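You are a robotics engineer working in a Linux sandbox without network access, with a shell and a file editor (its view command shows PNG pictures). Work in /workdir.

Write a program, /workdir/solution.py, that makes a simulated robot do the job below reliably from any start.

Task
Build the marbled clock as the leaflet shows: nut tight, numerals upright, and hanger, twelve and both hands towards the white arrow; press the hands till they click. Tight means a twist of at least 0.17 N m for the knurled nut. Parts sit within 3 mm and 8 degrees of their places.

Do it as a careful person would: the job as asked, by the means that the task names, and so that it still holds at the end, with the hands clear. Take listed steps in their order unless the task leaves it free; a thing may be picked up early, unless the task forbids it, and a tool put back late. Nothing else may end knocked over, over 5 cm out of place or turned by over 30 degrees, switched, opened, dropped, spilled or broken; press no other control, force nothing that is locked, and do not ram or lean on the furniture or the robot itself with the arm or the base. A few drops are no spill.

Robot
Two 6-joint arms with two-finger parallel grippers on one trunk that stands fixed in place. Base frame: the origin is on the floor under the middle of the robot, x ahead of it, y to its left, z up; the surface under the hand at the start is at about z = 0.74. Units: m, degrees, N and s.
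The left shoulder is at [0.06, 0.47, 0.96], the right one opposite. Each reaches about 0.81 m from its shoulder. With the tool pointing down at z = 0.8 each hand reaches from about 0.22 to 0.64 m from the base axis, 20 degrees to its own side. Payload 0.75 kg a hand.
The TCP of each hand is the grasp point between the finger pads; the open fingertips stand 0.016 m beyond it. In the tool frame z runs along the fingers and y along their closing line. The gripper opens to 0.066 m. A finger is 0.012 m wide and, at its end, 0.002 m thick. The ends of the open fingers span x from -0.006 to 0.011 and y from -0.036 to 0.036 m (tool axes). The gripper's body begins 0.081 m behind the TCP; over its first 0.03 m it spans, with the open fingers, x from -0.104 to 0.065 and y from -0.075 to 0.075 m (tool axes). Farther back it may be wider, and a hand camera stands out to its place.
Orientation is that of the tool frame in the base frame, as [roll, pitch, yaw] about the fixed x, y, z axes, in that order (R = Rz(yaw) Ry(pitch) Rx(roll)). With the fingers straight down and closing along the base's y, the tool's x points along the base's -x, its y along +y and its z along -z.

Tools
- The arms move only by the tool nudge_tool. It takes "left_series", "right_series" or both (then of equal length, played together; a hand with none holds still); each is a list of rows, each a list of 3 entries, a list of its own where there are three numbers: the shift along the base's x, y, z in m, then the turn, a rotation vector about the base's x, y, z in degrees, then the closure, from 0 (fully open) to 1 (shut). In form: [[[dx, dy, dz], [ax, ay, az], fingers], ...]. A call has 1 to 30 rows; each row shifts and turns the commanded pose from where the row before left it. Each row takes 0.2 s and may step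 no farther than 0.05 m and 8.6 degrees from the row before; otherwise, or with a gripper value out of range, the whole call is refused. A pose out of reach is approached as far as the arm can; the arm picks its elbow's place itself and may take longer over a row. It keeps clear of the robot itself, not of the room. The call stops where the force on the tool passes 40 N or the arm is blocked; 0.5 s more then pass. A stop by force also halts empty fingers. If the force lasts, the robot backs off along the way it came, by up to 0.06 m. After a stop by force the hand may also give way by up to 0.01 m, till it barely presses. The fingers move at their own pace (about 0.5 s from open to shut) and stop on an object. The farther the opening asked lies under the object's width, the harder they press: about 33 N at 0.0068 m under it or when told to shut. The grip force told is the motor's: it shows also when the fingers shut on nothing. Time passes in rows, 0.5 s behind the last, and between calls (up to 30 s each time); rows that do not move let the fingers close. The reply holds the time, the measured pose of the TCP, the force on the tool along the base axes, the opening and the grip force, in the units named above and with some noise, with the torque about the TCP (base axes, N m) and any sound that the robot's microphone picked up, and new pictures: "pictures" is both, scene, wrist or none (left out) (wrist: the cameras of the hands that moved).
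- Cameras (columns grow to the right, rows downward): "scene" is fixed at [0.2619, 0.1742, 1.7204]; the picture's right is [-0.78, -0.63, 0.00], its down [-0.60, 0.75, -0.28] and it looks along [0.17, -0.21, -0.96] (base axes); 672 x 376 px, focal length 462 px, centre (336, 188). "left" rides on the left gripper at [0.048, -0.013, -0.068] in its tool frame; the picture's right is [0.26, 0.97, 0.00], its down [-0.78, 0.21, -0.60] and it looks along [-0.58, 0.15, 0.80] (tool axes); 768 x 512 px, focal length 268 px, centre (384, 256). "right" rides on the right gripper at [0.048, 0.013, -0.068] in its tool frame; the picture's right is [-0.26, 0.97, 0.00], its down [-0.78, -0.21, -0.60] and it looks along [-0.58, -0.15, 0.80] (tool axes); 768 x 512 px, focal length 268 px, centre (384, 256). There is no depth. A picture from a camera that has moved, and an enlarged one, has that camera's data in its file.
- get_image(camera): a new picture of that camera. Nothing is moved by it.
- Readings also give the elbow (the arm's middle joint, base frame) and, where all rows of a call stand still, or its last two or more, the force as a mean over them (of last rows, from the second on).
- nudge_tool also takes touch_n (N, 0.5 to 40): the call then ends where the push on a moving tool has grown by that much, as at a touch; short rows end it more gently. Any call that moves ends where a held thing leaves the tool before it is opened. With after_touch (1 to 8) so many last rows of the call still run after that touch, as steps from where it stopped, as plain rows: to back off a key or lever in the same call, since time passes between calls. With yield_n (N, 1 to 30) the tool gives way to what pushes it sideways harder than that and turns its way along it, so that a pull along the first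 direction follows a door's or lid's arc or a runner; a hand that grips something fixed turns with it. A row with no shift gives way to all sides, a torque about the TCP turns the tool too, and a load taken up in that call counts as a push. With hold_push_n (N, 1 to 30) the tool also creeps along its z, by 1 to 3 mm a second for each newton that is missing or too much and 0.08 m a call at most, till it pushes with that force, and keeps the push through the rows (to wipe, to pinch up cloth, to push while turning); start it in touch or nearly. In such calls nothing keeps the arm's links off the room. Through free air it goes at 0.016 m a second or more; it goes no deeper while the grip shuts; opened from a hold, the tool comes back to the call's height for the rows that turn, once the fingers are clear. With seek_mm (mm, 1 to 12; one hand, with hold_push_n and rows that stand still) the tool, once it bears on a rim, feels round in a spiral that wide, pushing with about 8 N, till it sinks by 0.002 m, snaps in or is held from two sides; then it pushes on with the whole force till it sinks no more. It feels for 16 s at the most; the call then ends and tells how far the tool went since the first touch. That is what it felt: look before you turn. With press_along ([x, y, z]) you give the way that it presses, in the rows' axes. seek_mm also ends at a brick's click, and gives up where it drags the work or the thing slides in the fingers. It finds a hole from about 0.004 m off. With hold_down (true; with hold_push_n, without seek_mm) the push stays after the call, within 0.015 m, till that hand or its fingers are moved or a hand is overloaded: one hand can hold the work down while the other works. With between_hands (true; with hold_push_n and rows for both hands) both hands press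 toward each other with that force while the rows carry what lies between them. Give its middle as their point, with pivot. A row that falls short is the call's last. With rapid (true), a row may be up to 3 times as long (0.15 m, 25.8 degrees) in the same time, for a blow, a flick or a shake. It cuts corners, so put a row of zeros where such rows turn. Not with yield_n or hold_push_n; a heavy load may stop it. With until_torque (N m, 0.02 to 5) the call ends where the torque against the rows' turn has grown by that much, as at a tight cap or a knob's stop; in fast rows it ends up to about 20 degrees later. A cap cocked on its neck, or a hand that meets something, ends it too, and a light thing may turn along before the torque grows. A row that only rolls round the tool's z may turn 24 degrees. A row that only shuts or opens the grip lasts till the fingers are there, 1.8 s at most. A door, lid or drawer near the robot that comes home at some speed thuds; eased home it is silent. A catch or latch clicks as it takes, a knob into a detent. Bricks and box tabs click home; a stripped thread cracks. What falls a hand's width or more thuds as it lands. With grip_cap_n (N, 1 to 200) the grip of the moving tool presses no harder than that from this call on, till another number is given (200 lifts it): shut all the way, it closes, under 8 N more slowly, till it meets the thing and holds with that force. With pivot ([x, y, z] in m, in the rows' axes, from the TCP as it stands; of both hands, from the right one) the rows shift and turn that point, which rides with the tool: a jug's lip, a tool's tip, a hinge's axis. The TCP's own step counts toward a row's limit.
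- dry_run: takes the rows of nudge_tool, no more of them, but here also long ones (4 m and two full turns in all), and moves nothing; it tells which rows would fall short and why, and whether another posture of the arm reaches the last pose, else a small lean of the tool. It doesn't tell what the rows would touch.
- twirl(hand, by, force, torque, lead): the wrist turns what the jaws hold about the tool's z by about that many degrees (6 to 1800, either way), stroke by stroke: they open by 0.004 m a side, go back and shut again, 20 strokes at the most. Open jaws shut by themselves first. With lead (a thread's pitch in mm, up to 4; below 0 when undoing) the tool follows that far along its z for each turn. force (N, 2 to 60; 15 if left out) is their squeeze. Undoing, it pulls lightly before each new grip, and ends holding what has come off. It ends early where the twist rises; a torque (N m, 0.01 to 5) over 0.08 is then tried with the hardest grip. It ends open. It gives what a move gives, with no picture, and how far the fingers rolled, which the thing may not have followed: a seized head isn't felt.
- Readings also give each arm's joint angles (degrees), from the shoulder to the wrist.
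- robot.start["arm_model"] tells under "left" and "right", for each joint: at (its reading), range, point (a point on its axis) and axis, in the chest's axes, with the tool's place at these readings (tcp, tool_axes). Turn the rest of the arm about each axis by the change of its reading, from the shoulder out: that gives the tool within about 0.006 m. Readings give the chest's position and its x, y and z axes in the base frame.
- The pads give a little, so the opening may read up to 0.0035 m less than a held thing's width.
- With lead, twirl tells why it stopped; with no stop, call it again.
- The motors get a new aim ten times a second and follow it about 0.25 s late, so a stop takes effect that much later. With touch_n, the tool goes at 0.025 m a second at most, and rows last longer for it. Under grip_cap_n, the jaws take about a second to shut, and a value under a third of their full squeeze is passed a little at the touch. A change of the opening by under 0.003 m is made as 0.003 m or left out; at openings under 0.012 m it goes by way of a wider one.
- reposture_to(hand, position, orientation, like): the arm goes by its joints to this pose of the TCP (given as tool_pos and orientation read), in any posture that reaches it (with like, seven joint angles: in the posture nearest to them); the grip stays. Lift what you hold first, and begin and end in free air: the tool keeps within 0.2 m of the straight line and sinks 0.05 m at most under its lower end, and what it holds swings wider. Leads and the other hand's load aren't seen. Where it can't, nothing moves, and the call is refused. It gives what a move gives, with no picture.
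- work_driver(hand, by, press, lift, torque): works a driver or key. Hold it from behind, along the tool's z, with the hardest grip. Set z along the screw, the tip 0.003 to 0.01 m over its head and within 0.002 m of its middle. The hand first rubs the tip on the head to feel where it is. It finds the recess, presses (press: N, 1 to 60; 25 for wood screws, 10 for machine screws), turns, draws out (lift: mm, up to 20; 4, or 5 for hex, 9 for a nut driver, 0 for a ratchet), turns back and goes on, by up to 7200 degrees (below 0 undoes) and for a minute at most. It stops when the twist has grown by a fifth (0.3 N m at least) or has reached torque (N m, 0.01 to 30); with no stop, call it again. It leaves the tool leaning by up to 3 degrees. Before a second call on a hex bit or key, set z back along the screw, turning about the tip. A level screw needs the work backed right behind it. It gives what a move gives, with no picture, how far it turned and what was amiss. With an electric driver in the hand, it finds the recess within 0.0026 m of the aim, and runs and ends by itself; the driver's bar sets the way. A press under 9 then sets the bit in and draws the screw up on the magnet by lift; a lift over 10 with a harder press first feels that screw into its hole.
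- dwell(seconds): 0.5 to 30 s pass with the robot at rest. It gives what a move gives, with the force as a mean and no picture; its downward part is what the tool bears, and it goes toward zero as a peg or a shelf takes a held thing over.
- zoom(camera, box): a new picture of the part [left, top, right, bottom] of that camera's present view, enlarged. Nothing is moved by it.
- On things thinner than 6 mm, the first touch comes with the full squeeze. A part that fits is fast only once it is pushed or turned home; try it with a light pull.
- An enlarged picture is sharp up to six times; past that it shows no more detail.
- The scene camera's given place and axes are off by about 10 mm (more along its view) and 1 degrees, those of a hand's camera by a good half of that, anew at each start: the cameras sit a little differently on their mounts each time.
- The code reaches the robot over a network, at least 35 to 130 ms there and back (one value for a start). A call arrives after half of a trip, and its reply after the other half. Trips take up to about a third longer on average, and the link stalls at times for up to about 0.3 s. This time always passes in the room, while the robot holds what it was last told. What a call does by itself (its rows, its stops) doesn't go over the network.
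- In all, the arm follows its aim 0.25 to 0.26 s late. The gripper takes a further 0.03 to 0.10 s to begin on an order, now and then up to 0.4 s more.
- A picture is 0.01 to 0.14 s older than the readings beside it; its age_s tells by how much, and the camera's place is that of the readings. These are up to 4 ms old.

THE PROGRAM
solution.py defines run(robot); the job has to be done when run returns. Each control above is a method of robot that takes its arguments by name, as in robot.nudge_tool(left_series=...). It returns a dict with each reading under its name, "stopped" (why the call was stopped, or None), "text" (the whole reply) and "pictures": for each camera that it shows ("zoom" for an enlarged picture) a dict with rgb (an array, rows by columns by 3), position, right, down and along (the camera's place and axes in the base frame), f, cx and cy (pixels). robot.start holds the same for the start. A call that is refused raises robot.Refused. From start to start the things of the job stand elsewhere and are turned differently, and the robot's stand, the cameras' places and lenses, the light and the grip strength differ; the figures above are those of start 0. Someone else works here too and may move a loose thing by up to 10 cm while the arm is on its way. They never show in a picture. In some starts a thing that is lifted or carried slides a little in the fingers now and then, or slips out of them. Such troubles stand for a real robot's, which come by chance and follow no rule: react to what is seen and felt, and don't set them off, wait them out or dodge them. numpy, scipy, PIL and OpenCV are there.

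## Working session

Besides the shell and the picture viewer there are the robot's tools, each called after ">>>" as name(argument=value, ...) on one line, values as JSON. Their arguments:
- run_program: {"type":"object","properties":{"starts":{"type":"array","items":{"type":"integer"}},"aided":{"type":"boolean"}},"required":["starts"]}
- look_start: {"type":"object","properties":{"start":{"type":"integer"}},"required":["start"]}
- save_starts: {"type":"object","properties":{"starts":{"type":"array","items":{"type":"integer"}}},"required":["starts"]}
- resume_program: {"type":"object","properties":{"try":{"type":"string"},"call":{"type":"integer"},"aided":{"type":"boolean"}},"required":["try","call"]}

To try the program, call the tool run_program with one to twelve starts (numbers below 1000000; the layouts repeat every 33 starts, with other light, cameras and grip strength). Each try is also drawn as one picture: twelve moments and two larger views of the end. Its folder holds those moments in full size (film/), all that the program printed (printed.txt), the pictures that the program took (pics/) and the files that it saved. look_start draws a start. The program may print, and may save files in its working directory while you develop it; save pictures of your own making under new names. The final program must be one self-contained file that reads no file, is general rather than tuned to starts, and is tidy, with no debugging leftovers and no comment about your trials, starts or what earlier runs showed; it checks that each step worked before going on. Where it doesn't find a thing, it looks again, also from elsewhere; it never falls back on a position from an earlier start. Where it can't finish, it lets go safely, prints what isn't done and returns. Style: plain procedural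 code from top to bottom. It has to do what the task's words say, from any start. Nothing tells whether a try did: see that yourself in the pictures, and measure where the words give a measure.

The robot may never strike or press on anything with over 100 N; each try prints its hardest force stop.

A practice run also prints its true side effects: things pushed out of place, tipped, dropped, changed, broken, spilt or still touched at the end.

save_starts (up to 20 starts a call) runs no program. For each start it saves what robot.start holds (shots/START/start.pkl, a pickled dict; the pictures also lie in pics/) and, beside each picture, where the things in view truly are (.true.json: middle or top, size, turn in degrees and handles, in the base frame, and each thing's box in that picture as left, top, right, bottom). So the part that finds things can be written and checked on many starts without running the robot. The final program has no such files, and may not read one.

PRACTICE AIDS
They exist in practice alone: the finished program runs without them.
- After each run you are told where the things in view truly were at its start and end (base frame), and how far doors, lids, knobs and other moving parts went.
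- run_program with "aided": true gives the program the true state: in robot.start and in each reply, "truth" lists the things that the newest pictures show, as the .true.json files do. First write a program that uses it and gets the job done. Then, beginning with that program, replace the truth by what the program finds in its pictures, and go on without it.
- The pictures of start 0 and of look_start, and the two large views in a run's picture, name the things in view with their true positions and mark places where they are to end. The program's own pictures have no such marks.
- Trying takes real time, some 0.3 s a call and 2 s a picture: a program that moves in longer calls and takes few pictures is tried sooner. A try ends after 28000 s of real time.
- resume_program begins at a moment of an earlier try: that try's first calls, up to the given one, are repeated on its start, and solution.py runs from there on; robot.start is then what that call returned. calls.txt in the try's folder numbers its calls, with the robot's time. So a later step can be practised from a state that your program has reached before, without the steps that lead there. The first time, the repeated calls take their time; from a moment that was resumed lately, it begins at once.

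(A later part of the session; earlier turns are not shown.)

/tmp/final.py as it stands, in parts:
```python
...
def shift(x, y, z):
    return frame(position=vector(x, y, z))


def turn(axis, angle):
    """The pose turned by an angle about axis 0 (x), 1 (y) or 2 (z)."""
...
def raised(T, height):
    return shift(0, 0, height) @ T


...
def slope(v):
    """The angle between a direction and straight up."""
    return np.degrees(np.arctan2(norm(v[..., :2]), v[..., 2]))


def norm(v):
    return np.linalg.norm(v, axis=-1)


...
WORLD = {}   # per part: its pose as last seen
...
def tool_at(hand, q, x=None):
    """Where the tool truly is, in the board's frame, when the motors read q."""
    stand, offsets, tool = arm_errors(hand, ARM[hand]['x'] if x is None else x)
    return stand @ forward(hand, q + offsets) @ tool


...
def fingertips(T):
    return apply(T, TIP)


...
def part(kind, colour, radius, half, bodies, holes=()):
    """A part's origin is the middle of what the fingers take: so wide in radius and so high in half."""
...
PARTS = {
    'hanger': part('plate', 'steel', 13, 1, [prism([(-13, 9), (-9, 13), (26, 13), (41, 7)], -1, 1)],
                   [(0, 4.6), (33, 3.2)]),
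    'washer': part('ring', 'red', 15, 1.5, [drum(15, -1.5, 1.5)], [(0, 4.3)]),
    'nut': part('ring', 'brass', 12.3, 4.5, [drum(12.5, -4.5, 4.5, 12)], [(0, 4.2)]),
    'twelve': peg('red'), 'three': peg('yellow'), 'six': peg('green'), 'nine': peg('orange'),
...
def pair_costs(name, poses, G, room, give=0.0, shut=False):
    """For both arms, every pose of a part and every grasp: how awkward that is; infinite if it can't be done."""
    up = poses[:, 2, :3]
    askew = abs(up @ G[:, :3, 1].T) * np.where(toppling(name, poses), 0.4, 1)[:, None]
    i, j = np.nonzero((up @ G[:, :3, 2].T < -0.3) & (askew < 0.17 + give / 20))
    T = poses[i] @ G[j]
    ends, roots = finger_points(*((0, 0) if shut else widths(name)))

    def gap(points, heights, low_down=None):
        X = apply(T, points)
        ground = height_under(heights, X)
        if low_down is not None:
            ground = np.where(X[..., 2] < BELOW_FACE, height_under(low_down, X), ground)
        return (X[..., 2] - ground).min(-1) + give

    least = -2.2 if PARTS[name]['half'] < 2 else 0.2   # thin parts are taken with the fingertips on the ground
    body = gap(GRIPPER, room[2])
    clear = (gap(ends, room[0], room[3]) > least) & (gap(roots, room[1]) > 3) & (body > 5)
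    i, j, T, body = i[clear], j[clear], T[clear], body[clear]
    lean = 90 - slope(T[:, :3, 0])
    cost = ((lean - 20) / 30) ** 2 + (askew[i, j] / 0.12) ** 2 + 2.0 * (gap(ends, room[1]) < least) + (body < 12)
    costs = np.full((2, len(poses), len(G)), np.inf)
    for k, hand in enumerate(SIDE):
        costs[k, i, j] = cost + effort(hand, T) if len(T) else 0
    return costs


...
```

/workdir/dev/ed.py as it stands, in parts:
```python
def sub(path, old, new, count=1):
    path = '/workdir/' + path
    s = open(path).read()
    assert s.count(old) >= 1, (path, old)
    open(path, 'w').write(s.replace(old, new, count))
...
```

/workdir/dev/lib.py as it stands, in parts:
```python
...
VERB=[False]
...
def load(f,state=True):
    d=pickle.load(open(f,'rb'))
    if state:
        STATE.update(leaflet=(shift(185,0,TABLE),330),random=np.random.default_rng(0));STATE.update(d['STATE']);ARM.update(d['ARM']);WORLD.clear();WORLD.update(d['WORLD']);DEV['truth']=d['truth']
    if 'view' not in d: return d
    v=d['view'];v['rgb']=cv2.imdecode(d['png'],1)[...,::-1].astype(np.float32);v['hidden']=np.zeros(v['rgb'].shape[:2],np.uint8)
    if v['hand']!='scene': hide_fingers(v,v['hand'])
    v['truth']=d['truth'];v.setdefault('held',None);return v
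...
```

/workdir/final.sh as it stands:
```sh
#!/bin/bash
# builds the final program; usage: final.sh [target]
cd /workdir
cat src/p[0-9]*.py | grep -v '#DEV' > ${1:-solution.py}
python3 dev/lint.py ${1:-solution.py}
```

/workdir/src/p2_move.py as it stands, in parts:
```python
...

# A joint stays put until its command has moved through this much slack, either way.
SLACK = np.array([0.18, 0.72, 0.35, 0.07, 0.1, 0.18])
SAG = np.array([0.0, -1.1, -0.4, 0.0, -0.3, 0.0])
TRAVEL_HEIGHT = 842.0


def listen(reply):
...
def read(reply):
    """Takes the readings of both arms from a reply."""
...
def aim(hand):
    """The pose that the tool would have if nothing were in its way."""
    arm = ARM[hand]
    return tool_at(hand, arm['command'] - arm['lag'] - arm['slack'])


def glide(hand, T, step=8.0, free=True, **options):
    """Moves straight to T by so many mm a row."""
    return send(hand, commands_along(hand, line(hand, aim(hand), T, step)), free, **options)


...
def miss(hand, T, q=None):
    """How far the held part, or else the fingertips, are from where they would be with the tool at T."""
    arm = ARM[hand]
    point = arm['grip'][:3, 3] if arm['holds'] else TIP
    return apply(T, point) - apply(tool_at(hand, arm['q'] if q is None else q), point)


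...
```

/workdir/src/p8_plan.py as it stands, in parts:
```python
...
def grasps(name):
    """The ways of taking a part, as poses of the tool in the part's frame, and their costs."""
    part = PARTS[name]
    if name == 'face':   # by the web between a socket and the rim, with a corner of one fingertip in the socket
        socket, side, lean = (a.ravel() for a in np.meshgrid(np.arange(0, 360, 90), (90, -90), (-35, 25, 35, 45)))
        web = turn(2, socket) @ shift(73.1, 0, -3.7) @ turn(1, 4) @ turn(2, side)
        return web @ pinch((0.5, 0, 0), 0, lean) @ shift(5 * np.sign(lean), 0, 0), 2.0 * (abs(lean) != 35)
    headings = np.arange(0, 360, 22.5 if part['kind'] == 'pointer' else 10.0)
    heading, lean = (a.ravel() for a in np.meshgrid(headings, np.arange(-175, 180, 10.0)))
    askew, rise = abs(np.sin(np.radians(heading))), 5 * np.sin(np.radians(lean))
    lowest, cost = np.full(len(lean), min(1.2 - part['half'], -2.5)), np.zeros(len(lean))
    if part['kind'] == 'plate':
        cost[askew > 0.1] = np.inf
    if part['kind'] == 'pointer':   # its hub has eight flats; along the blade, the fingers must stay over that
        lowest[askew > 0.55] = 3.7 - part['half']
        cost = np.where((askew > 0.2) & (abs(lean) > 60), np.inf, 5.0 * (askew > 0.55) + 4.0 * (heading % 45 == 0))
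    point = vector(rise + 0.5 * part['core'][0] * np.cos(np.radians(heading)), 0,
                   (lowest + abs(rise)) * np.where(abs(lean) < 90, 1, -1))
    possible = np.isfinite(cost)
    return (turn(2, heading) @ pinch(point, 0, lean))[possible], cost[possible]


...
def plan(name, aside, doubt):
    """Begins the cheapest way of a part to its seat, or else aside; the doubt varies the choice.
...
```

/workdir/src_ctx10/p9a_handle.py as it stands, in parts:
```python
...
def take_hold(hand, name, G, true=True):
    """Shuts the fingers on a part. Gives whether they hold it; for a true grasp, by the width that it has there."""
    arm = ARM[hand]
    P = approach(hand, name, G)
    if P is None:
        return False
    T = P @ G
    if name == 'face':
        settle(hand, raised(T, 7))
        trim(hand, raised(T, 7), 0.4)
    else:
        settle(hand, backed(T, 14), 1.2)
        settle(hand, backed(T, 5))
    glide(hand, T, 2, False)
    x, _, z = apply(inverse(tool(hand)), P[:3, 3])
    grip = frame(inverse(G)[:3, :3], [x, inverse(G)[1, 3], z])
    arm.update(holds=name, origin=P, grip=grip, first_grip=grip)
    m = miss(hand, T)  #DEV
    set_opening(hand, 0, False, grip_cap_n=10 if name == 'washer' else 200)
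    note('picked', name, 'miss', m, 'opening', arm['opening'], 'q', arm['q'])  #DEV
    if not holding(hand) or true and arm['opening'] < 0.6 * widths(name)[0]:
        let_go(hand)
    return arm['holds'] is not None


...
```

View /workdir/pics/a.png

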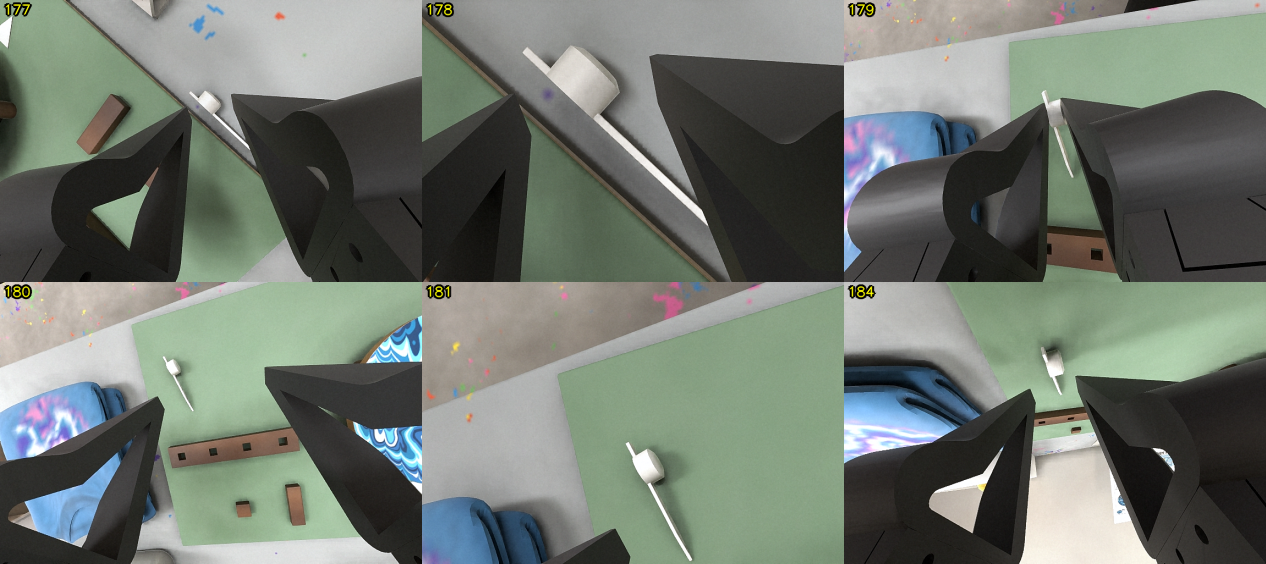

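```bash
cd /workdir && cat > /tmp/t.py <<'EOF'
exec(open('/workdir/dev/lib.py').read())
R=[]
for n,f in enumerate(sorted(glob.glob('runs/04[69]_*/end.pkl'))):
    d=load(f)
    last={}
    for k,hand,tm,q,cmd,sl,F,tq,op,more in d['trace']:
        if hand in last and not more[1] and more[0]<4:
            q0=last[hand]
            T=tool_at(hand,q)
            p=fingertips(T)
            if p[2]>764 and op>18.5 and norm(p[:2])>85:
                R.append((n,hand=='left',0,*(q-q0),*(cmd-q),*sl,*q))
        last[hand]=q
R=np.array(R);print(R.shape)
for j in (0,1,2):
    dq,e,sl=R[:,3+j],R[:,9+j],R[:,15+j]
    print('joint',j,'SLACK',SLACK[j])
    for lo,hi in ((-20,20),(20,28),(28,36),(36,44),(44,52),(52,60),(60,75)):
        m=(R[:,22]>lo)&(R[:,22]<=hi)
        a=e[m&(dq>0.08)&(sl>0.9*SLACK[j])];b=e[m&(dq<-0.08)&(sl<-0.9*SLACK[j])]
        if len(a)>5 and len(b)>5: print('  q1',lo,hi,len(a),len(b),'mid %.2f half %.2f  sd %.2f %.2f'%((np.median(a)+np.median(b))/2,(np.median(a)-np.median(b))/2,1.48*np.median(abs(a-np.median(a))),1.48*np.median(abs(b-np.median(b)))))
EOF
python3 /tmp/t.py; grep -n "SLACK\|SAG" src/p*.py | cut -c1-150
```

```text
src/p2_move.py:6:SLACK = np.array([0.18, 0.72, 0.35, 0.07, 0.1, 0.18])
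src/p2_move.py:7:SAG = np.array([0.0, -1.1, -0.4, 0.0, -0.3, 0.0])
src/p2_move.py:47:    arm['slack'] = np.clip(arm['slack'] + goal - arm['command'], -SLACK, SLACK)
src/p2_move.py:83:        slack = np.where(moving, np.sign(step) * SLACK, slack)
src/p2_move.py:115:    T = forward(hand, q + SAG)
src/p2_move.py:119:                                         like=list(np.insert(q + SAG, 2, 0))))
src/p2_move.py:123:    assume_command(hand, q + SAG, True)
src/p2_move.py:124:    arm['lag'] = SAG.copy()
src/p2_move.py:125:    arm['slack'] = np.clip(q - arm['q'], -SLACK, SLACK)
src/p9a_handle.py:30:    arm['slack'] = np.clip(arm['command'] - arm['lag'] - arm['q'], -SLACK, SLACK)
src/p9a_handle.py:272:        if send(hand, [start + arm['lag'] + lead + np.clip(3 * lead, -SLACK, SLACK) - drift], False)['stopped']:Traceback (most recent call last):
  File "/tmp/t.py", line 7, in <module>
    if hand in last and not more[1] and more[0]<4:
                            ~~~~^^^
IndexError: tuple index out of range
```

```bash
cd /workdir && sed -i "s/if hand in last and not more\[1\]/if hand in last and more and not more[1]/" /tmp/t.py && python3 /tmp/t.py
```

```text
(1492, 27)
joint 0 SLACK 0.18
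  q1 -20 20 12 27 mid -0.01 half 0.25  sd 0.08 0.11
  q1 20 28 37 22 mid -0.00 half 0.27  sd 0.14 0.12
  q1 28 36 30 28 mid 0.00 half 0.29  sd 0.12 0.14
  q1 36 44 61 62 mid 0.01 half 0.27  sd 0.10 0.13
  q1 44 52 67 72 mid -0.01 half 0.29  sd 0.09 0.09
  q1 52 60 16 34 mid -0.01 half 0.27  sd 0.07 0.08
  q1 60 75 7 17 mid -0.03 half 0.28  sd 0.12 0.11
joint 1 SLACK 0.72
  q1 -20 20 29 45 mid -0.80 half 0.57  sd 0.07 0.17
  q1 20 28 63 51 mid -0.93 half 0.64  sd 0.10 0.16
  q1 28 36 69 64 mid -1.03 half 0.66  sd 0.13 0.20
  q1 36 44 164 111 mid -1.19 half 0.75  sd 0.13 0.16
  q1 44 52 192 96 mid -1.30 half 0.78  sd 0.12 0.15
  q1 52 60 82 28 mid -1.43 half 0.83  sd 0.12 0.12
  q1 60 75 29 17 mid -1.49 half 0.88  sd 0.24 0.14
joint 2 SLACK 0.35
  q1 -20 20 26 35 mid -0.35 half 0.30  sd 0.15 0.13
  q1 20 28 41 45 mid -0.39 half 0.36  sd 0.11 0.17
  q1 28 36 61 47 mid -0.35 half 0.34  sd 0.18 0.13
  q1 36 44 119 132 mid -0.49 half 0.39  sd 0.18 0.27
  q1 44 52 135 163 mid -0.51 half 0.38  sd 0.24 0.25
  q1 52 60 49 88 mid -0.51 half 0.38  sd 0.21 0.25
  q1 60 75 22 39 mid -0.55 half 0.40  sd 0.25 0.46
```

```bash
cd /workdir && cat > /tmp/e.py <<'EOF'
import sys; sys.path.insert(0, 'dev')
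from ed import *
sub('src/p2_move.py', """# A joint stays put until its command has moved through this much slack, either way.
SLACK = np.array([0.18, 0.72, 0.35, 0.07, 0.1, 0.18])
SAG = np.array([0.0, -1.1, -0.4, 0.0, -0.3, 0.0])
TRAVEL_HEIGHT = 842.0

""", """SAG = np.array([0.0, -1.1, -0.4, 0.0, -0.3, 0.0])
TRAVEL_HEIGHT = 842.0


def slack_at(q):
    \"\"\"A joint stays put until its command has moved so far, either way; the shoulder's load adds to that.\"\"\"
    return np.array([0.22, 0.47 + 0.0062 * max(q[1], 10), 0.35, 0.07, 0.1, 0.18])


def within_slack(lead, q):
    return np.clip(lead, -slack_at(q), slack_at(q))

""")
sub('src/p2_move.py', "np.clip(arm['slack'] + goal - arm['command'], -SLACK, SLACK)", "within_slack(arm['slack'] + goal - arm['command'], arm['q'])")
sub('src/p2_move.py', "np.sign(step) * SLACK", "np.sign(step) * slack_at(q)")
sub('src/p2_move.py', "np.clip(q - arm['q'], -SLACK, SLACK)", "within_slack(q - arm['q'], q)")
sub('src/p2_move.py', "within_slack(arm['slack'] + goal - arm['command'], arm['q'])", "within_slack(arm['slack'] + goal - arm['command'], goal)")
sub('src/p9a_handle.py', "np.clip(arm['command'] - arm['lag'] - arm['q'], -SLACK, SLACK)", "within_slack(arm['command'] - arm['lag'] - arm['q'], arm['q'])")
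sub('src/p9a_handle.py', "np.clip(3 * lead, -SLACK, SLACK)", "within_slack(3 * lead, start)")
sub('src/p9a_handle.py', """    glide(hand, T, 2, False)
    x, _, z =""", """    glide(hand, T, 2, False)
    if name != 'face' and miss(hand, T)[2] < -1.5:
        glide(hand, raised(aim(hand), miss(hand, T)[2]), 2, False)
    x, _, z =""")
sub('src/p8_plan.py', """    headings = np.arange(0, 360, 22.5 if part['kind'] == 'pointer' else 10.0)
    heading, lean = (a.ravel() for a in np.meshgrid(headings, np.arange(-175, 180, 10.0)))
""", """    headings, leans = np.arange(0, 360, 10.0), np.arange(-175, 180, 10.0)
    if part['kind'] == 'pointer':   # two more leans keep the gripper off the board all through turning a hand over
        headings, leans = np.arange(0, 360, 22.5), np.r_[leans, -139, 128]
    heading, lean = (a.ravel() for a in np.meshgrid(headings, leans))
""")
EOF
python3 /tmp/e.py && cat > /tmp/t.py <<'EOF'
exec(open('/workdir/dev/lib.py').read())
load('runs/049_start220/end.pkl')
VERB[0]=True
plan('hour', False, 0)
rng=np.random.default_rng(1)
import collections
for run in ('049_start220','049_start200','049_start205','049_start218','049_start229'):
  load('runs/%s/cp_nine.pkl'%run)
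  VERB[0]=False
  for name in ('hour','minute'):
    out=[]
    for k in range(3):
        WORLD[name]=shift(-110,-200+10*k,752+PARTS[name]['half'])@turn(2,rng.uniform(0,360))@turn(0,180)
        hand,G,true,S,onward=plan(name,False,0)
        out.append(round(onward[slope(S[:,:3,2])>170].min(),1))
    del WORLD[name]
    print(run,name,out)
EOF
python3 /tmp/t.py
```

```text
plan hour right total 35.18 lean 15.0 G [  6.23   0.   -13.04] [ 0. -1. -0.]
plan hour right total 45.18 lean 15.0 G [  6.23   0.   -13.04] [ 0. -1. -0.]
plan hour right total 32.17 lean 15.0 G [  6.23  -0.01 -12.54] [-0. -1.  0.]
049_start220 hour [np.float64(30.4), np.float64(30.4), np.float64(30.4)]
049_start220 minute [np.float64(30.0), np.float64(30.0), np.float64(30.0)]
049_start200 hour [np.float64(29.4), np.float64(29.4), np.float64(29.4)]
049_start200 minute [np.float64(29.0), np.float64(29.0), np.float64(29.0)]
049_start205 hour [np.float64(29.4), np.float64(29.4), np.float64(29.4)]
049_start205 minute [np.float64(29.0), np.float64(29.0), np.float64(29.0)]
049_start218 hour [np.float64(29.4), np.float64(29.4), np.float64(29.4)]
049_start218 minute [np.float64(29.0), np.float64(29.0), np.float64(29.0)]
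049_start229 hour [np.float64(30.4), np.float64(30.4), np.float64(30.4)]
049_start229 minute [np.float64(30.0), np.float64(30.0), np.float64(30.0)]
```

```bash
cd /workdir && cat > /tmp/e.py <<'EOF'
import sys; sys.path.insert(0, 'dev')
from ed import *
sub('src/p8_plan.py', "(up @ G[:, :3, 2].T < -0.3) &", "(up @ G[:, :3, 2].T < -0.3 + give / 40) &")
EOF
python3 /tmp/e.py && ./final.sh /tmp/final.py | grep -v "undefined top\|key never"; ./dev.sh
```

```text
unused top-level: []
2269 lines
```

>>> run_program(starts=[220,253,286,319,251,233,237,238,239,232,240,236], aided=true)

```text
start 220: the program ran to its end; ended at 1493 s after 1076 calls; force stops 0; side effects: none; picture: runs/050_start220/film.png
truly, at the start (base frame, m): clock hanger middle [0.505, -0.085, 0.761], turned -90.0 degrees; rubber washer middle [0.505, -0.15, 0.761], turned 90.0 degrees; marbled clock face middle [0.4, 0.255, 0.786], turned -65.0 degrees; numeral twelve peg middle [0.372, 0.159, 0.76], turned 151.0 degrees; numeral three peg middle [0.453, 0.16, 0.76], turned -128.0 degrees; numeral six peg middle [0.3, 0.069, 0.76], turned -132.0 degrees; numeral nine peg middle [0.282, -0.125, 0.76], turned 36.0 degrees; knurled nut middle [0.503, -0.238, 0.756], turned -89.0 degrees; hour hand middle [0.575, 0.076, 0.747], turned -109.0 degrees; minute hand middle [0.518, 0.066, 0.757], turned -163.0 degrees; clock movement middle [0.4, 0.05, 0.78], turned -90.0 degrees; green lesson board middle [0.4, 0.05, 0.761], turned -90.0 degrees; folded paint shirt middle [0.38, -0.385, 0.771], turned -89.0 degrees; thin pin middle [0.286, 0.435, 0.774], turned 90.0 degrees; folded paint shirt middle [0.39, -0.381, 0.75], turned -91.0 degrees; thick pin middle [0.324,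 0.435, 0.774], turned 90.0 degrees
truly, at the end (base frame, m): marbled clock face middle [0.4, 0.049, 0.778], turned -90.0 degrees; numeral twelve peg middle [0.461, 0.049, 0.783], turned -90.0 degrees; numeral three peg middle [0.4, -0.012, 0.783], turned -90.0 degrees; numeral six peg middle [0.338, 0.049, 0.783], turned -89.0 degrees; numeral nine peg middle [0.399, 0.111, 0.783], turned -90.0 degrees; knurled nut middle [0.4, 0.05, 0.786], turned 15.0 degrees; hour hand middle [0.412, 0.05, 0.797], turned -90.0 degrees; minute hand middle [0.421, 0.051, 0.808], turned -88.0 degrees; thin pin middle [0.405, 0.476, 0.774], turned 90.0 degrees; thin pin middle [0.366, 0.475, 0.774], turned 90.0 degrees; thick pin middle [0.365, 0.436, 0.774], turned 90.0 degrees; thick pin middle [0.324, 0.435, 0.774], turned 90.0 degrees; guide peg middle [0.324, 0.475, 0.765], turned 90.0 degrees; thick pin middle [0.285, 0.474, 0.774], turned 90.0 degrees; thin pin middle [0.286, 0.435, 0.774], turned 90.0 degrees; pin block middle [0.345, 0.455, 0.753], turned -90.0 degrees
The clock is built.

start 253: the program ran to its end; ended at 1313 s after 975 calls; force stops 0; side effects: none; picture: runs/050_start253/film.png
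truly, at the start (base frame, m): clock hanger middle [0.505, -0.085, 0.761], turned -90.0 degrees; rubber washer middle [0.505, -0.15, 0.761], turned 90.0 degrees; marbled clock face middle [0.4, 0.255, 0.786], turned -65.0 degrees; numeral twelve peg middle [0.372, 0.159, 0.76], turned 151.0 degrees; numeral three peg middle [0.453, 0.16, 0.76], turned -128.0 degrees; numeral six peg middle [0.3, 0.069, 0.76], turned -132.0 degrees; numeral nine peg middle [0.282, -0.125, 0.76], turned 36.0 degrees; knurled nut middle [0.503, -0.238, 0.756], turned -89.0 degrees; hour hand middle [0.575, 0.076, 0.747], turned -109.0 degrees; minute hand middle [0.518, 0.066, 0.757], turned -163.0 degrees; clock movement middle [0.4, 0.05, 0.78], turned -90.0 degrees; green lesson board middle [0.4, 0.05, 0.761], turned -90.0 degrees; thick pin middle [0.365, 0.436, 0.774], turned 90.0 degrees; thick pin middle [0.324, 0.436, 0.774], turned 90.0 degrees; thin pin middle [0.286, 0.435, 0.774], turned 90.0 degrees; thin pin middle [0.366, 0.475, 0.774], turned 90.0 degrees
truly, at the end (base frame, m): marbled clock face middle [0.401, 0.05, 0.778], turned -90.0 degrees; numeral twelve peg middle [0.463, 0.05, 0.783], turned -90.0 degrees; numeral three peg middle [0.401, -0.012, 0.783], turned -90.0 degrees; numeral six peg middle [0.339, 0.05, 0.783], turned -91.0 degrees; numeral nine peg middle [0.401, 0.112, 0.783], turned -91.0 degrees; knurled nut middle [0.4, 0.05, 0.786], turned -9.0 degrees; hour hand middle [0.412, 0.05, 0.797], turned -91.0 degrees; minute hand middle [0.421, 0.049, 0.808], turned -91.0 degrees; thick pin middle [0.365, 0.436, 0.774], turned 90.0 degrees; thick pin middle [0.324, 0.436, 0.774], turned 90.0 degrees; guide peg middle [0.324, 0.475, 0.765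], turned 90.0 degrees; thin pin middle [0.286, 0.435, 0.774], turned 90.0 degrees; pin block middle [0.345, 0.455, 0.753], turned -90.0 degrees; folded paint shirt middle [0.38, -0.385, 0.771], turned -89.0 degrees; clamp knob middle [0.485, 0.455, 0.749], turned 90.0 degrees; folded paint shirt middle [0.39, -0.38, 0.75], turned -91.0 degrees
The clock is built.

start 286: the program ran to its end; ended at 1773 s after 1340 calls; force stops 3, the hardest at 48 N; side effects: none; picture: runs/050_start286/film.png
truly, at the start (base frame, m): clock hanger middle [0.505, -0.085, 0.761], turned -90.0 degrees; rubber washer middle [0.505, -0.15, 0.761], turned 90.0 degrees; marbled clock face middle [0.4, 0.255, 0.786], turned -65.0 degrees; numeral twelve peg middle [0.372, 0.159, 0.76], turned 151.0 degrees; numeral three peg middle [0.453, 0.16, 0.76], turned -128.0 degrees; numeral six peg middle [0.3, 0.069, 0.76], turned -132.0 degrees; numeral nine peg middle [0.282, -0.125, 0.76], turned 36.0 degrees; knurled nut middle [0.503, -0.238, 0.756], turned -89.0 degrees; hour hand middle [0.575, 0.076, 0.747], turned -109.0 degrees; minute hand middle [0.518, 0.066, 0.757], turned -163.0 degrees; thick pin middle [0.365, 0.436, 0.774], turned 90.0 degrees; thin pin middle [0.405, 0.476, 0.774], turned 90.0 degrees; thick pin middle [0.324, 0.436, 0.774], turned 90.0 degrees; thin pin middle [0.366, 0.475, 0.774], turned 90.0 degrees; thin pin middle [0.286, 0.435, 0.774], turned 90.0 degrees; clock movement middle [0.4, 0.05, 0.78], turned -90.0 degrees
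truly, at the end (base frame, m): marbled clock face middle [0.4, 0.05, 0.778], turned -91.0 degrees; numeral twelve peg middle [0.462, 0.049, 0.783], turned -91.0 degrees; numeral three peg middle [0.399, -0.012, 0.783], turned -91.0 degrees; numeral six peg middle [0.338, 0.05, 0.783], turned -91.0 degrees; numeral nine peg middle [0.401, 0.111, 0.783], turned -91.0 degrees; knurled nut middle [0.4, 0.049, 0.786], turned 2.0 degrees; hour hand middle [0.412, 0.049, 0.797], turned -90.0 degrees; minute hand middle [0.421, 0.049, 0.808], turned -89.0 degrees; thin pin middle [0.405, 0.476, 0.774], turned 90.0 degrees; thick pin middle [0.365, 0.436, 0.774], turned 90.0 degrees; thick pin middle [0.324, 0.436, 0.774], turned 90.0 degrees; thick pin middle [0.285, 0.474, 0.774], turned 90.0 degrees; thin pin middle [0.286, 0.435, 0.774], turned 90.0 degrees; pin block middle [0.345, 0.455, 0.753], turned -90.0 degrees; folded paint shirt middle [0.38, -0.385, 0.771], turned -89.0 degrees; clamp knob middle [0.485, 0.455, 0.749], turned 90.0 degrees
The clock is built.

start 319: the program ran to its end; ended at 1389 s after 1038 calls; force stops 0; side effects: none; picture: runs/050_start319/film.png
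truly, at the start (base frame, m): clock hanger middle [0.505, -0.085, 0.761], turned -90.0 degrees; rubber washer middle [0.505, -0.15, 0.761], turned 90.0 degrees; marbled clock face middle [0.4, 0.255, 0.786], turned -65.0 degrees; numeral twelve peg middle [0.372, 0.159, 0.76], turned 151.0 degrees; numeral three peg middle [0.453, 0.16, 0.76], turned -128.0 degrees; numeral six peg middle [0.3, 0.069, 0.76], turned -132.0 degrees; numeral nine peg middle [0.282, -0.125, 0.76], turned 36.0 degrees; knurled nut middle [0.503, -0.238, 0.756], turned -89.0 degrees; hour hand middle [0.575, 0.076, 0.747], turned -109.0 degrees; minute hand middle [0.518, 0.066, 0.757], turned -163.0 degrees; thick pin middle [0.324, 0.436, 0.774], turned 90.0 degrees; thin pin middle [0.286, 0.435, 0.774], turned 90.0 degrees; thick pin middle [0.365, 0.436, 0.774], turned 90.0 degrees; clock movement middle [0.4, 0.05, 0.78], turned -90.0 degrees; green lesson board middle [0.4, 0.05, 0.761], turned -90.0 degrees; thin pin middle [0.366, 0.475, 0.774], turned 90.0 degrees
truly, at the end (base frame, m): marbled clock face middle [0.4, 0.05, 0.778], turned -91.0 degrees; numeral twelve peg middle [0.462, 0.049, 0.783], turned -91.0 degrees; numeral three peg middle [0.399, -0.012, 0.783], turned -91.0 degrees; numeral six peg middle [0.338, 0.051, 0.783], turned -91.0 degrees; numeral nine peg middle [0.401, 0.112, 0.783], turned -91.0 degrees; knurled nut middle [0.4, 0.049, 0.786], turned -37.0 degrees; hour hand middle [0.412, 0.049, 0.797], turned -91.0 degrees; minute hand middle [0.421, 0.05, 0.808], turned -89.0 degrees; thin pin middle [0.405, 0.476, 0.774], turned 90.0 degrees; thick pin middle [0.365, 0.436, 0.774], turned 90.0 degrees; thick pin middle [0.324, 0.436, 0.774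], turned 90.0 degrees; thin pin middle [0.286, 0.435, 0.774], turned 90.0 degrees; pin block middle [0.345, 0.455, 0.753], turned -90.0 degrees; folded paint shirt middle [0.38, -0.385, 0.771], turned -89.0 degrees; clamp knob middle [0.485, 0.455, 0.749], turned 90.0 degrees; folded paint shirt middle [0.39, -0.38, 0.75], turned -91.0 degrees
The clock is built.

start 251: the program ran to its end; ended at 1306 s after 1027 calls; force stops 0; side effects: none; picture: runs/050_start251/film.png
truly, at the start (base frame, m): clock hanger middle [0.555, -0.185, 0.761], turned -90.0 degrees; rubber washer middle [0.555, -0.25, 0.761], turned 90.0 degrees; marbled clock face middle [0.45, 0.155, 0.786], turned -65.0 degrees; numeral twelve peg middle [0.291, -0.131, 0.76], turned 179.0 degrees; numeral three peg middle [0.422, -0.307, 0.76], turned -117.0 degrees; numeral six peg middle [0.261, -0.187, 0.751], turned 158.0 degrees; numeral nine peg middle [0.337, -0.021, 0.76], turned -159.0 degrees; knurled nut middle [0.373, -0.184, 0.756], turned -127.0 degrees; hour hand middle [0.638, -0.147, 0.744], turned 160.0 degrees; minute hand middle [0.312, -0.251, 0.757], turned 117.0 degrees; clock movement middle [0.45, -0.05, 0.78], turned -90.0 degrees; green lesson board middle [0.45, -0.05, 0.761], turned -90.0 degrees; folded paint shirt middle [0.43, -0.485, 0.771], turned -89.0 degrees; folded paint shirt middle [0.44, -0.481, 0.75], turned -91.0 degrees; thin pin middle [0.336, 0.335, 0.774], turned 90.0 degrees; thick pin middle [0.374, 0.335, 0.774], turned 90.0 degrees
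truly, at the end (base frame, m): marbled clock face middle [0.45, -0.05, 0.778], turned -91.0 degrees; numeral twelve peg middle [0.512, -0.052, 0.783], turned -93.0 degrees; numeral three peg middle [0.449, -0.112, 0.783], turned -91.0 degrees; numeral six peg middle [0.388, -0.049, 0.783], turned -92.0 degrees; numeral nine peg middle [0.452, 0.011, 0.783], turned -91.0 degrees; knurled nut middle [0.45, -0.051, 0.786], turned -67.0 degrees; hour hand middle [0.462, -0.051, 0.797], turned -91.0 degrees; minute hand middle [0.471, -0.051, 0.808], turned -90.0 degrees; folded paint shirt middle [0.43, -0.485, 0.771], turned -89.0 degrees; thin pin middle [0.455, 0.376, 0.774], turned 90.0 degrees; thick pin middle [0.335, 0.374, 0.774], turned 90.0 degrees; folded paint shirt middle [0.44, -0.481, 0.75], turned -91.0 degrees; guide peg middle [0.374, 0.375, 0.765], turned 90.0 degrees; comb bar middle [0.525, 0.63, 0.826], turned -90.0 degrees; thin pin middle [0.336, 0.335, 0.774], turned 90.0 degrees; thick pin middle [0.374, 0.335, 0.774], turned 90.0 degrees
The clock is built.

start 233: the program ran to its end; ended at 1494 s after 1097 calls; force stops 0; side effects: none; picture: runs/050_start233/film.png
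truly, at the start (base frame, m): clock hanger middle [0.555, -0.085, 0.761], turned -90.0 degrees; rubber washer middle [0.555, -0.15, 0.761], turned 90.0 degrees; marbled clock face middle [0.45, 0.255, 0.786], turned -65.0 degrees; numeral twelve peg middle [0.422, 0.133, 0.76], turned 144.0 degrees; numeral three peg middle [0.444, -0.028, 0.76], turned -34.0 degrees; numeral six peg middle [0.541, -0.233, 0.76], turned 112.0 degrees; numeral nine peg middle [0.365, -0.117, 0.76], turned -4.0 degrees; knurled nut middle [0.324, -0.054, 0.756], turned 29.0 degrees; hour hand middle [0.427, -0.194, 0.756], turned -24.0 degrees; minute hand middle [0.63, -0.164, 0.745], turned -8.0 degrees; folded paint shirt middle [0.43, -0.385, 0.771], turned -89.0 degrees; folded paint shirt middle [0.44, -0.381, 0.75], turned -91.0 degrees; clock movement middle [0.45, 0.05, 0.78], turned -90.0 degrees; green lesson board middle [0.45, 0.05, 0.761], turned -90.0 degrees; thin pin middle [0.336, 0.435, 0.774], turned 90.0 degrees; thick pin middle [0.374, 0.435, 0.774], turned 90.0 degrees
truly, at the end (base frame, m): marbled clock face middle [0.449, 0.05, 0.778], turned -91.0 degrees; numeral twelve peg middle [0.511, 0.049, 0.783], turned -91.0 degrees; numeral three peg middle [0.449, -0.012, 0.783], turned -91.0 degrees; numeral six peg middle [0.388, 0.051, 0.783], turned -91.0 degrees; numeral nine peg middle [0.45, 0.112, 0.783], turned -91.0 degrees; knurled nut middle [0.45, 0.05, 0.786], turned 21.0 degrees; hour hand middle [0.462, 0.049, 0.797], turned -92.0 degrees; minute hand middle [0.471, 0.05, 0.808], turned -91.0 degrees; thin pin middle [0.455, 0.476, 0.774], turned 90.0 degrees; thick pin middle [0.335, 0.474, 0.774], turned 90.0 degrees; thin pin middle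 [0.336, 0.435, 0.774], turned 90.0 degrees; thick pin middle [0.374, 0.435, 0.774], turned 90.0 degrees; thick pin middle [0.415, 0.436, 0.774], turned 90.0 degrees; guide peg middle [0.374, 0.475, 0.765], turned 90.0 degrees; pin block middle [0.395, 0.455, 0.753], turned -90.0 degrees; folded paint shirt middle [0.43, -0.385, 0.771], turned -89.0 degrees
The clock is built.

start 237: the program ran to its end; ended at 1331 s after 964 calls; force stops 0; side effects: none; picture: runs/050_start237/film.png
truly, at the start (base frame, m): clock hanger middle [0.555, -0.085, 0.761], turned -90.0 degrees; rubber washer middle [0.555, -0.15, 0.761], turned 90.0 degrees; marbled clock face middle [0.45, 0.255, 0.786], turned -65.0 degrees; numeral twelve peg middle [0.368, 0.064, 0.76], turned -75.0 degrees; numeral three peg middle [0.312, 0.169, 0.76], turned -139.0 degrees; numeral six peg middle [0.577, 0.041, 0.76], turned 154.0 degrees; numeral nine peg middle [0.335, -0.043, 0.76], turned -83.0 degrees; knurled nut middle [0.387, -0.133, 0.756], turned 135.0 degrees; hour hand middle [0.617, 0.119, 0.747], turned -91.0 degrees; minute hand middle [0.421, -0.052, 0.757], turned 99.0 degrees; clock movement middle [0.45, 0.05, 0.78], turned -90.0 degrees; green lesson board middle [0.45, 0.05, 0.761], turned -90.0 degrees; thin pin middle [0.336, 0.435, 0.774], turned 90.0 degrees; thick pin middle [0.374, 0.435, 0.774], turned 90.0 degrees; thick pin middle [0.415, 0.436, 0.774], turned 90.0 degrees; thin pin middle [0.416, 0.475, 0.774], turned 90.0 degrees
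truly, at the end (base frame, m): marbled clock face middle [0.449, 0.05, 0.778], turned -90.0 degrees; numeral twelve peg middle [0.511, 0.051, 0.783], turned -90.0 degrees; numeral three peg middle [0.45, -0.011, 0.783], turned -90.0 degrees; numeral six peg middle [0.388, 0.05, 0.783], turned -89.0 degrees; numeral nine peg middle [0.449, 0.112, 0.783], turned -90.0 degrees; knurled nut middle [0.45, 0.05, 0.786], turned -109.0 degrees; hour hand middle [0.462, 0.05, 0.797], turned -92.0 degrees; minute hand middle [0.471, 0.05, 0.808], turned -90.0 degrees; thin pin middle [0.455, 0.476, 0.774], turned 90.0 degrees; thick pin middle [0.335, 0.474, 0.774], turned 90.0 degrees; thin pin middle [0.336, 0.435, 0.774], turned 90.0 degrees; thick pin middle [0.374, 0.435, 0.774], turned 90.0 degrees; thick pin middle [0.415, 0.436, 0.774], turned 90.0 degrees; guide peg middle [0.374, 0.475, 0.765], turned 90.0 degrees; pin block middle [0.395, 0.455, 0.753], turned -90.0 degrees; folded paint shirt middle [0.43, -0.385, 0.771], turned -89.0 degrees
The clock is built.

start 238: the program ran to its end; ended at 1440 s after 1072 calls; force stops 0; side effects: none; picture: runs/050_start238/film.png
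truly, at the start (base frame, m): clock hanger middle [0.555, -0.135, 0.761], turned -90.0 degrees; rubber washer middle [0.555, -0.2, 0.761], turned 90.0 degrees; marbled clock face middle [0.45, 0.205, 0.786], turned -65.0 degrees; numeral twelve peg middle [0.327, -0.268, 0.76], turned -71.0 degrees; numeral three peg middle [0.385, 0.021, 0.76], turned -5.0 degrees; numeral six peg middle [0.52, -0.048, 0.76], turned -19.0 degrees; numeral nine peg middle [0.44, 0.099, 0.76], turned -62.0 degrees; knurled nut middle [0.559, 0.042, 0.756], turned -52.0 degrees; hour hand middle [0.341, 0.104, 0.756], turned 65.0 degrees; minute hand middle [0.626, -0.21, 0.746], turned -92.0 degrees; thin pin middle [0.336, 0.385, 0.774], turned 90.0 degrees; thick pin middle [0.374, 0.385, 0.774], turned 90.0 degrees; thick pin middle [0.415, 0.386, 0.774], turned 90.0 degrees; thin pin middle [0.416, 0.425, 0.774], turned 90.0 degrees; thick pin middle [0.335, 0.424, 0.774], turned 90.0 degrees; clock movement middle [0.45, 0.0, 0.78], turned -90.0 degrees
truly, at the end (base frame, m): marbled clock face middle [0.449, 0.0, 0.778], turned -88.0 degrees; numeral twelve peg middle [0.511, 0.002, 0.783], turned -88.0 degrees; numeral three peg middle [0.451, -0.061, 0.783], turned -88.0 degrees; numeral six peg middle [0.387, -0.002, 0.783], turned -88.0 degrees; numeral nine peg middle [0.447, 0.062, 0.783], turned -89.0 degrees; knurled nut middle [0.45, 0.0, 0.786], turned -69.0 degrees; hour hand middle [0.462, 0.0, 0.797], turned -89.0 degrees; minute hand middle [0.471, 0.0, 0.808], turned -90.0 degrees; thin pin middle [0.455, 0.426, 0.774], turned 90.0 degrees; thick pin middle [0.335, 0.424, 0.774], turned 90.0 degrees; guide peg middle [0.374, 0.425, 0.765], turned 90.0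 degrees; thin pin middle [0.336, 0.385, 0.774], turned 90.0 degrees; thick pin middle [0.374, 0.385, 0.774], turned 90.0 degrees; thick pin middle [0.415, 0.386, 0.774], turned 90.0 degrees; folded paint shirt middle [0.43, -0.435, 0.771], turned -89.0 degrees; folded paint shirt middle [0.44, -0.431, 0.75], turned -91.0 degrees
The clock is built.

start 239: the program ran to its end; ended at 1515 s after 1119 calls; force stops 0; side effects: none; picture: runs/050_start239/film.png
truly, at the start (base frame, m): clock hanger middle [0.505, 0.015, 0.761], turned -90.0 degrees; rubber washer middle [0.505, -0.05, 0.761], turned 90.0 degrees; marbled clock face middle [0.4, 0.355, 0.786], turned -65.0 degrees; numeral twelve peg middle [0.268, 0.144, 0.76], turned 139.0 degrees; numeral three peg middle [0.32, 0.124, 0.76], turned 9.0 degrees; numeral six peg middle [0.492, 0.145, 0.76], turned 146.0 degrees; numeral nine peg middle [0.396, 0.227, 0.76], turned -108.0 degrees; knurled nut middle [0.308, -0.06, 0.756], turned 17.0 degrees; hour hand middle [0.29, 0.295, 0.756], turned -23.0 degrees; minute hand middle [0.56, -0.001, 0.757], turned 179.0 degrees; clock movement middle [0.4, 0.15, 0.78], turned -90.0 degrees; green lesson board middle [0.4, 0.15, 0.761], turned -90.0 degrees; thick pin middle [0.365, 0.536, 0.774], turned 90.0 degrees; thick pin middle [0.324, 0.535, 0.774], turned 90.0 degrees; thin pin middle [0.286, 0.535, 0.774], turned 90.0 degrees; thin pin middle [0.366, 0.575, 0.774], turned 90.0 degrees
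truly, at the end (base frame, m): marbled clock face middle [0.4, 0.15, 0.778], turned -89.0 degrees; numeral twelve peg middle [0.462, 0.151, 0.783], turned -89.0 degrees; numeral three peg middle [0.401, 0.088, 0.783], turned -89.0 degrees; numeral six peg middle [0.339, 0.149, 0.783], turned -89.0 degrees; numeral nine peg middle [0.4, 0.212, 0.783], turned -90.0 degrees; knurled nut middle [0.4, 0.15, 0.786], turned 22.0 degrees; hour hand middle [0.412, 0.15, 0.797], turned -88.0 degrees; minute hand middle [0.605, -0.033, 0.743], turned 15.0 degrees; thick pin middle [0.365, 0.536, 0.774], turned 90.0 degrees; thin pin middle [0.405, 0.576, 0.774], turned 90.0 degrees; thick pin middle [0.324, 0.535, 0.774], turned 90.0 degrees; thick pin middle [0.285, 0.574, 0.774], turned 90.0 degrees; guide peg middle [0.324, 0.575, 0.765], turned 90.0 degrees; pin block middle [0.345, 0.555, 0.753], turned -90.0 degrees; clamp knob middle [0.485, 0.555, 0.749], turned 90.0 degrees; folded paint shirt middle [0.38, -0.285, 0.771], turned -89.0 degrees
Not done: minute hand pressed on.

start 232: the program ran to its end; ended at 1320 s after 995 calls; force stops 0; side effects: none; picture: runs/050_start232/film.png
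truly, at the start (base frame, m): clock hanger middle [0.555, 0.065, 0.761], turned -90.0 degrees; rubber washer middle [0.555, 0.0, 0.761], turned 90.0 degrees; marbled clock face middle [0.45, 0.405, 0.786], turned -65.0 degrees; numeral twelve peg middle [0.546, 0.241, 0.76], turned 57.0 degrees; numeral three peg middle [0.551, 0.182, 0.76], turned 40.0 degrees; numeral six peg middle [0.511, -0.062, 0.76], turned -152.0 degrees; numeral nine peg middle [0.297, -0.019, 0.76], turned 50.0 degrees; knurled nut middle [0.622, 0.078, 0.752], turned -68.0 degrees; hour hand middle [0.408, -0.068, 0.756], turned 34.0 degrees; minute hand middle [0.49, 0.289, 0.757], turned 143.0 degrees; folded paint shirt middle [0.43, -0.235, 0.771], turned -89.0 degrees; folded paint shirt middle [0.44, -0.23, 0.75], turned -91.0 degrees; clock movement middle [0.45, 0.2, 0.78], turned -90.0 degrees; green lesson board middle [0.45, 0.2, 0.761], turned -90.0 degrees; thin pin middle [0.336, 0.585, 0.774], turned 90.0 degrees; thick pin middle [0.374, 0.586, 0.774], turned 90.0 degrees
truly, at the end (base frame, m): marbled clock face middle [0.451, 0.2, 0.778], turned -89.0 degrees; numeral twelve peg middle [0.513, 0.202, 0.783], turned -89.0 degrees; numeral three peg middle [0.452, 0.138, 0.783], turned -87.0 degrees; numeral six peg middle [0.389, 0.198, 0.783], turned -88.0 degrees; numeral nine peg middle [0.449, 0.262, 0.783], turned -89.0 degrees; knurled nut middle [0.45, 0.2, 0.786], turned -62.0 degrees; hour hand middle [0.462, 0.2, 0.797], turned -89.0 degrees; minute hand middle [0.471, 0.2, 0.808], turned -90.0 degrees; thin pin middle [0.336, 0.585, 0.774], turned 90.0 degrees; thick pin middle [0.374, 0.586, 0.774], turned 90.0 degrees; thick pin middle [0.415, 0.586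, 0.774], turned 90.0 degrees; thin pin middle [0.416, 0.625, 0.774], turned 90.0 degrees; thin pin middle [0.455, 0.626, 0.774], turned 90.0 degrees; thick pin middle [0.334, 0.624, 0.774], turned 90.0 degrees; guide peg middle [0.374, 0.625, 0.765], turned 90.0 degrees; pin block middle [0.395, 0.605, 0.753], turned -90.0 degrees
The clock is built.

start 240: the program ran to its end; ended at 1624 s after 1150 calls; force stops 0; side effects: none; picture: runs/050_start240/film.png
truly, at the start (base frame, m): clock hanger middle [0.555, -0.085, 0.761], turned -90.0 degrees; rubber washer middle [0.555, -0.15, 0.761], turned 90.0 degrees; marbled clock face middle [0.45, 0.255, 0.786], turned -65.0 degrees; numeral twelve peg middle [0.536, 0.159, 0.76], turned 124.0 degrees; numeral three peg middle [0.649, 0.07, 0.748], turned 177.0 degrees; numeral six peg middle [0.397, -0.086, 0.76], turned 81.0 degrees; numeral nine peg middle [0.3, -0.189, 0.76], turned -57.0 degrees; knurled nut middle [0.616, -0.032, 0.752], turned -33.0 degrees; hour hand middle [0.31, -0.003, 0.756], turned 92.0 degrees; minute hand middle [0.543, 0.017, 0.757], turned -133.0 degrees; clock movement middle [0.45, 0.05, 0.78], turned -90.0 degrees; green lesson board middle [0.45, 0.05, 0.761], turned -90.0 degrees; thin pin middle [0.336, 0.435, 0.774], turned 90.0 degrees; folded paint shirt middle [0.43, -0.385, 0.771], turned -89.0 degrees; thick pin middle [0.374, 0.436, 0.774], turned 90.0 degrees; thick pin middle [0.415, 0.436, 0.774], turned 90.0 degrees
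truly, at the end (base frame, m): marbled clock face middle [0.451, 0.05, 0.778], turned -90.0 degrees; numeral twelve peg middle [0.512, 0.05, 0.783], turned -90.0 degrees; numeral three peg middle [0.451, -0.012, 0.783], turned -90.0 degrees; numeral six peg middle [0.389, 0.05, 0.783], turned -90.0 degrees; numeral nine peg middle [0.451, 0.112, 0.783], turned -91.0 degrees; knurled nut middle [0.45, 0.05, 0.786], turned 173.0 degrees; hour hand middle [0.462, 0.05, 0.797], turned -89.0 degrees; minute hand middle [0.471, 0.05, 0.809], turned -91.0 degrees; thin pin middle [0.416, 0.475, 0.774], turned 90.0 degrees; thin pin middle [0.455, 0.476, 0.774], turned 90.0 degrees; thick pin middle [0.335, 0.474, 0.774], turned 90.0 degrees; thin pin middle [0.336, 0.435, 0.774], turned 90.0 degrees; thick pin middle [0.374, 0.436, 0.774], turned 90.0 degrees; thick pin middle [0.415, 0.436, 0.774], turned 90.0 degrees; pin block middle [0.395, 0.455, 0.753], turned -90.0 degrees; folded paint shirt middle [0.43, -0.385, 0.771], turned -89.0 degrees
The clock is built.

start 236: the program ran to its end; ended at 1365 s after 979 calls; force stops 0; side effects: none; picture: runs/050_start236/film.png
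truly, at the start (base frame, m): clock hanger middle [0.555, -0.085, 0.761], turned -90.0 degrees; rubber washer middle [0.555, -0.15, 0.761], turned 90.0 degrees; marbled clock face middle [0.45, 0.255, 0.786], turned -65.0 degrees; numeral twelve peg middle [0.36, 0.132, 0.76], turned -2.0 degrees; numeral three peg middle [0.671, -0.21, 0.748], turned -166.0 degrees; numeral six peg middle [0.303, -0.034, 0.76], turned -146.0 degrees; numeral nine peg middle [0.497, -0.097, 0.76], turned -60.0 degrees; knurled nut middle [0.527, -0.233, 0.756], turned 119.0 degrees; hour hand middle [0.526, 0.039, 0.756], turned -21.0 degrees; minute hand middle [0.48, 0.118, 0.757], turned -100.0 degrees; clock movement middle [0.45, 0.05, 0.78], turned -90.0 degrees; green lesson board middle [0.45, 0.05, 0.761], turned -90.0 degrees; thin pin middle [0.336, 0.435, 0.774], turned 90.0 degrees; folded paint shirt middle [0.43, -0.385, 0.771], turned -89.0 degrees; thick pin middle [0.374, 0.436, 0.774], turned 90.0 degrees; folded paint shirt middle [0.44, -0.38, 0.75], turned -91.0 degrees
truly, at the end (base frame, m): marbled clock face middle [0.451, 0.049, 0.778], turned -89.0 degrees; numeral twelve peg middle [0.512, 0.05, 0.783], turned -89.0 degrees; numeral three peg middle [0.451, -0.012, 0.783], turned -89.0 degrees; numeral six peg middle [0.389, 0.049, 0.783], turned -90.0 degrees; numeral nine peg middle [0.45, 0.111, 0.783], turned -90.0 degrees; knurled nut middle [0.45, 0.049, 0.786], turned -168.0 degrees; hour hand middle [0.462, 0.049, 0.797], turned -91.0 degrees; minute hand middle [0.471, 0.05, 0.808], turned -89.0 degrees; thin pin middle [0.455, 0.476, 0.774], turned 90.0 degrees; thick pin middle [0.335, 0.474, 0.774], turned 90.0 degrees; thin pin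 middle [0.336, 0.435, 0.774], turned 90.0 degrees; thick pin middle [0.374, 0.436, 0.774], turned 90.0 degrees; thick pin middle [0.415, 0.436, 0.774], turned 90.0 degrees; guide peg middle [0.374, 0.475, 0.765], turned 90.0 degrees; pin block middle [0.395, 0.455, 0.753], turned -90.0 degrees; folded paint shirt middle [0.43, -0.385, 0.771], turned -89.0 degrees
The clock is built.
```

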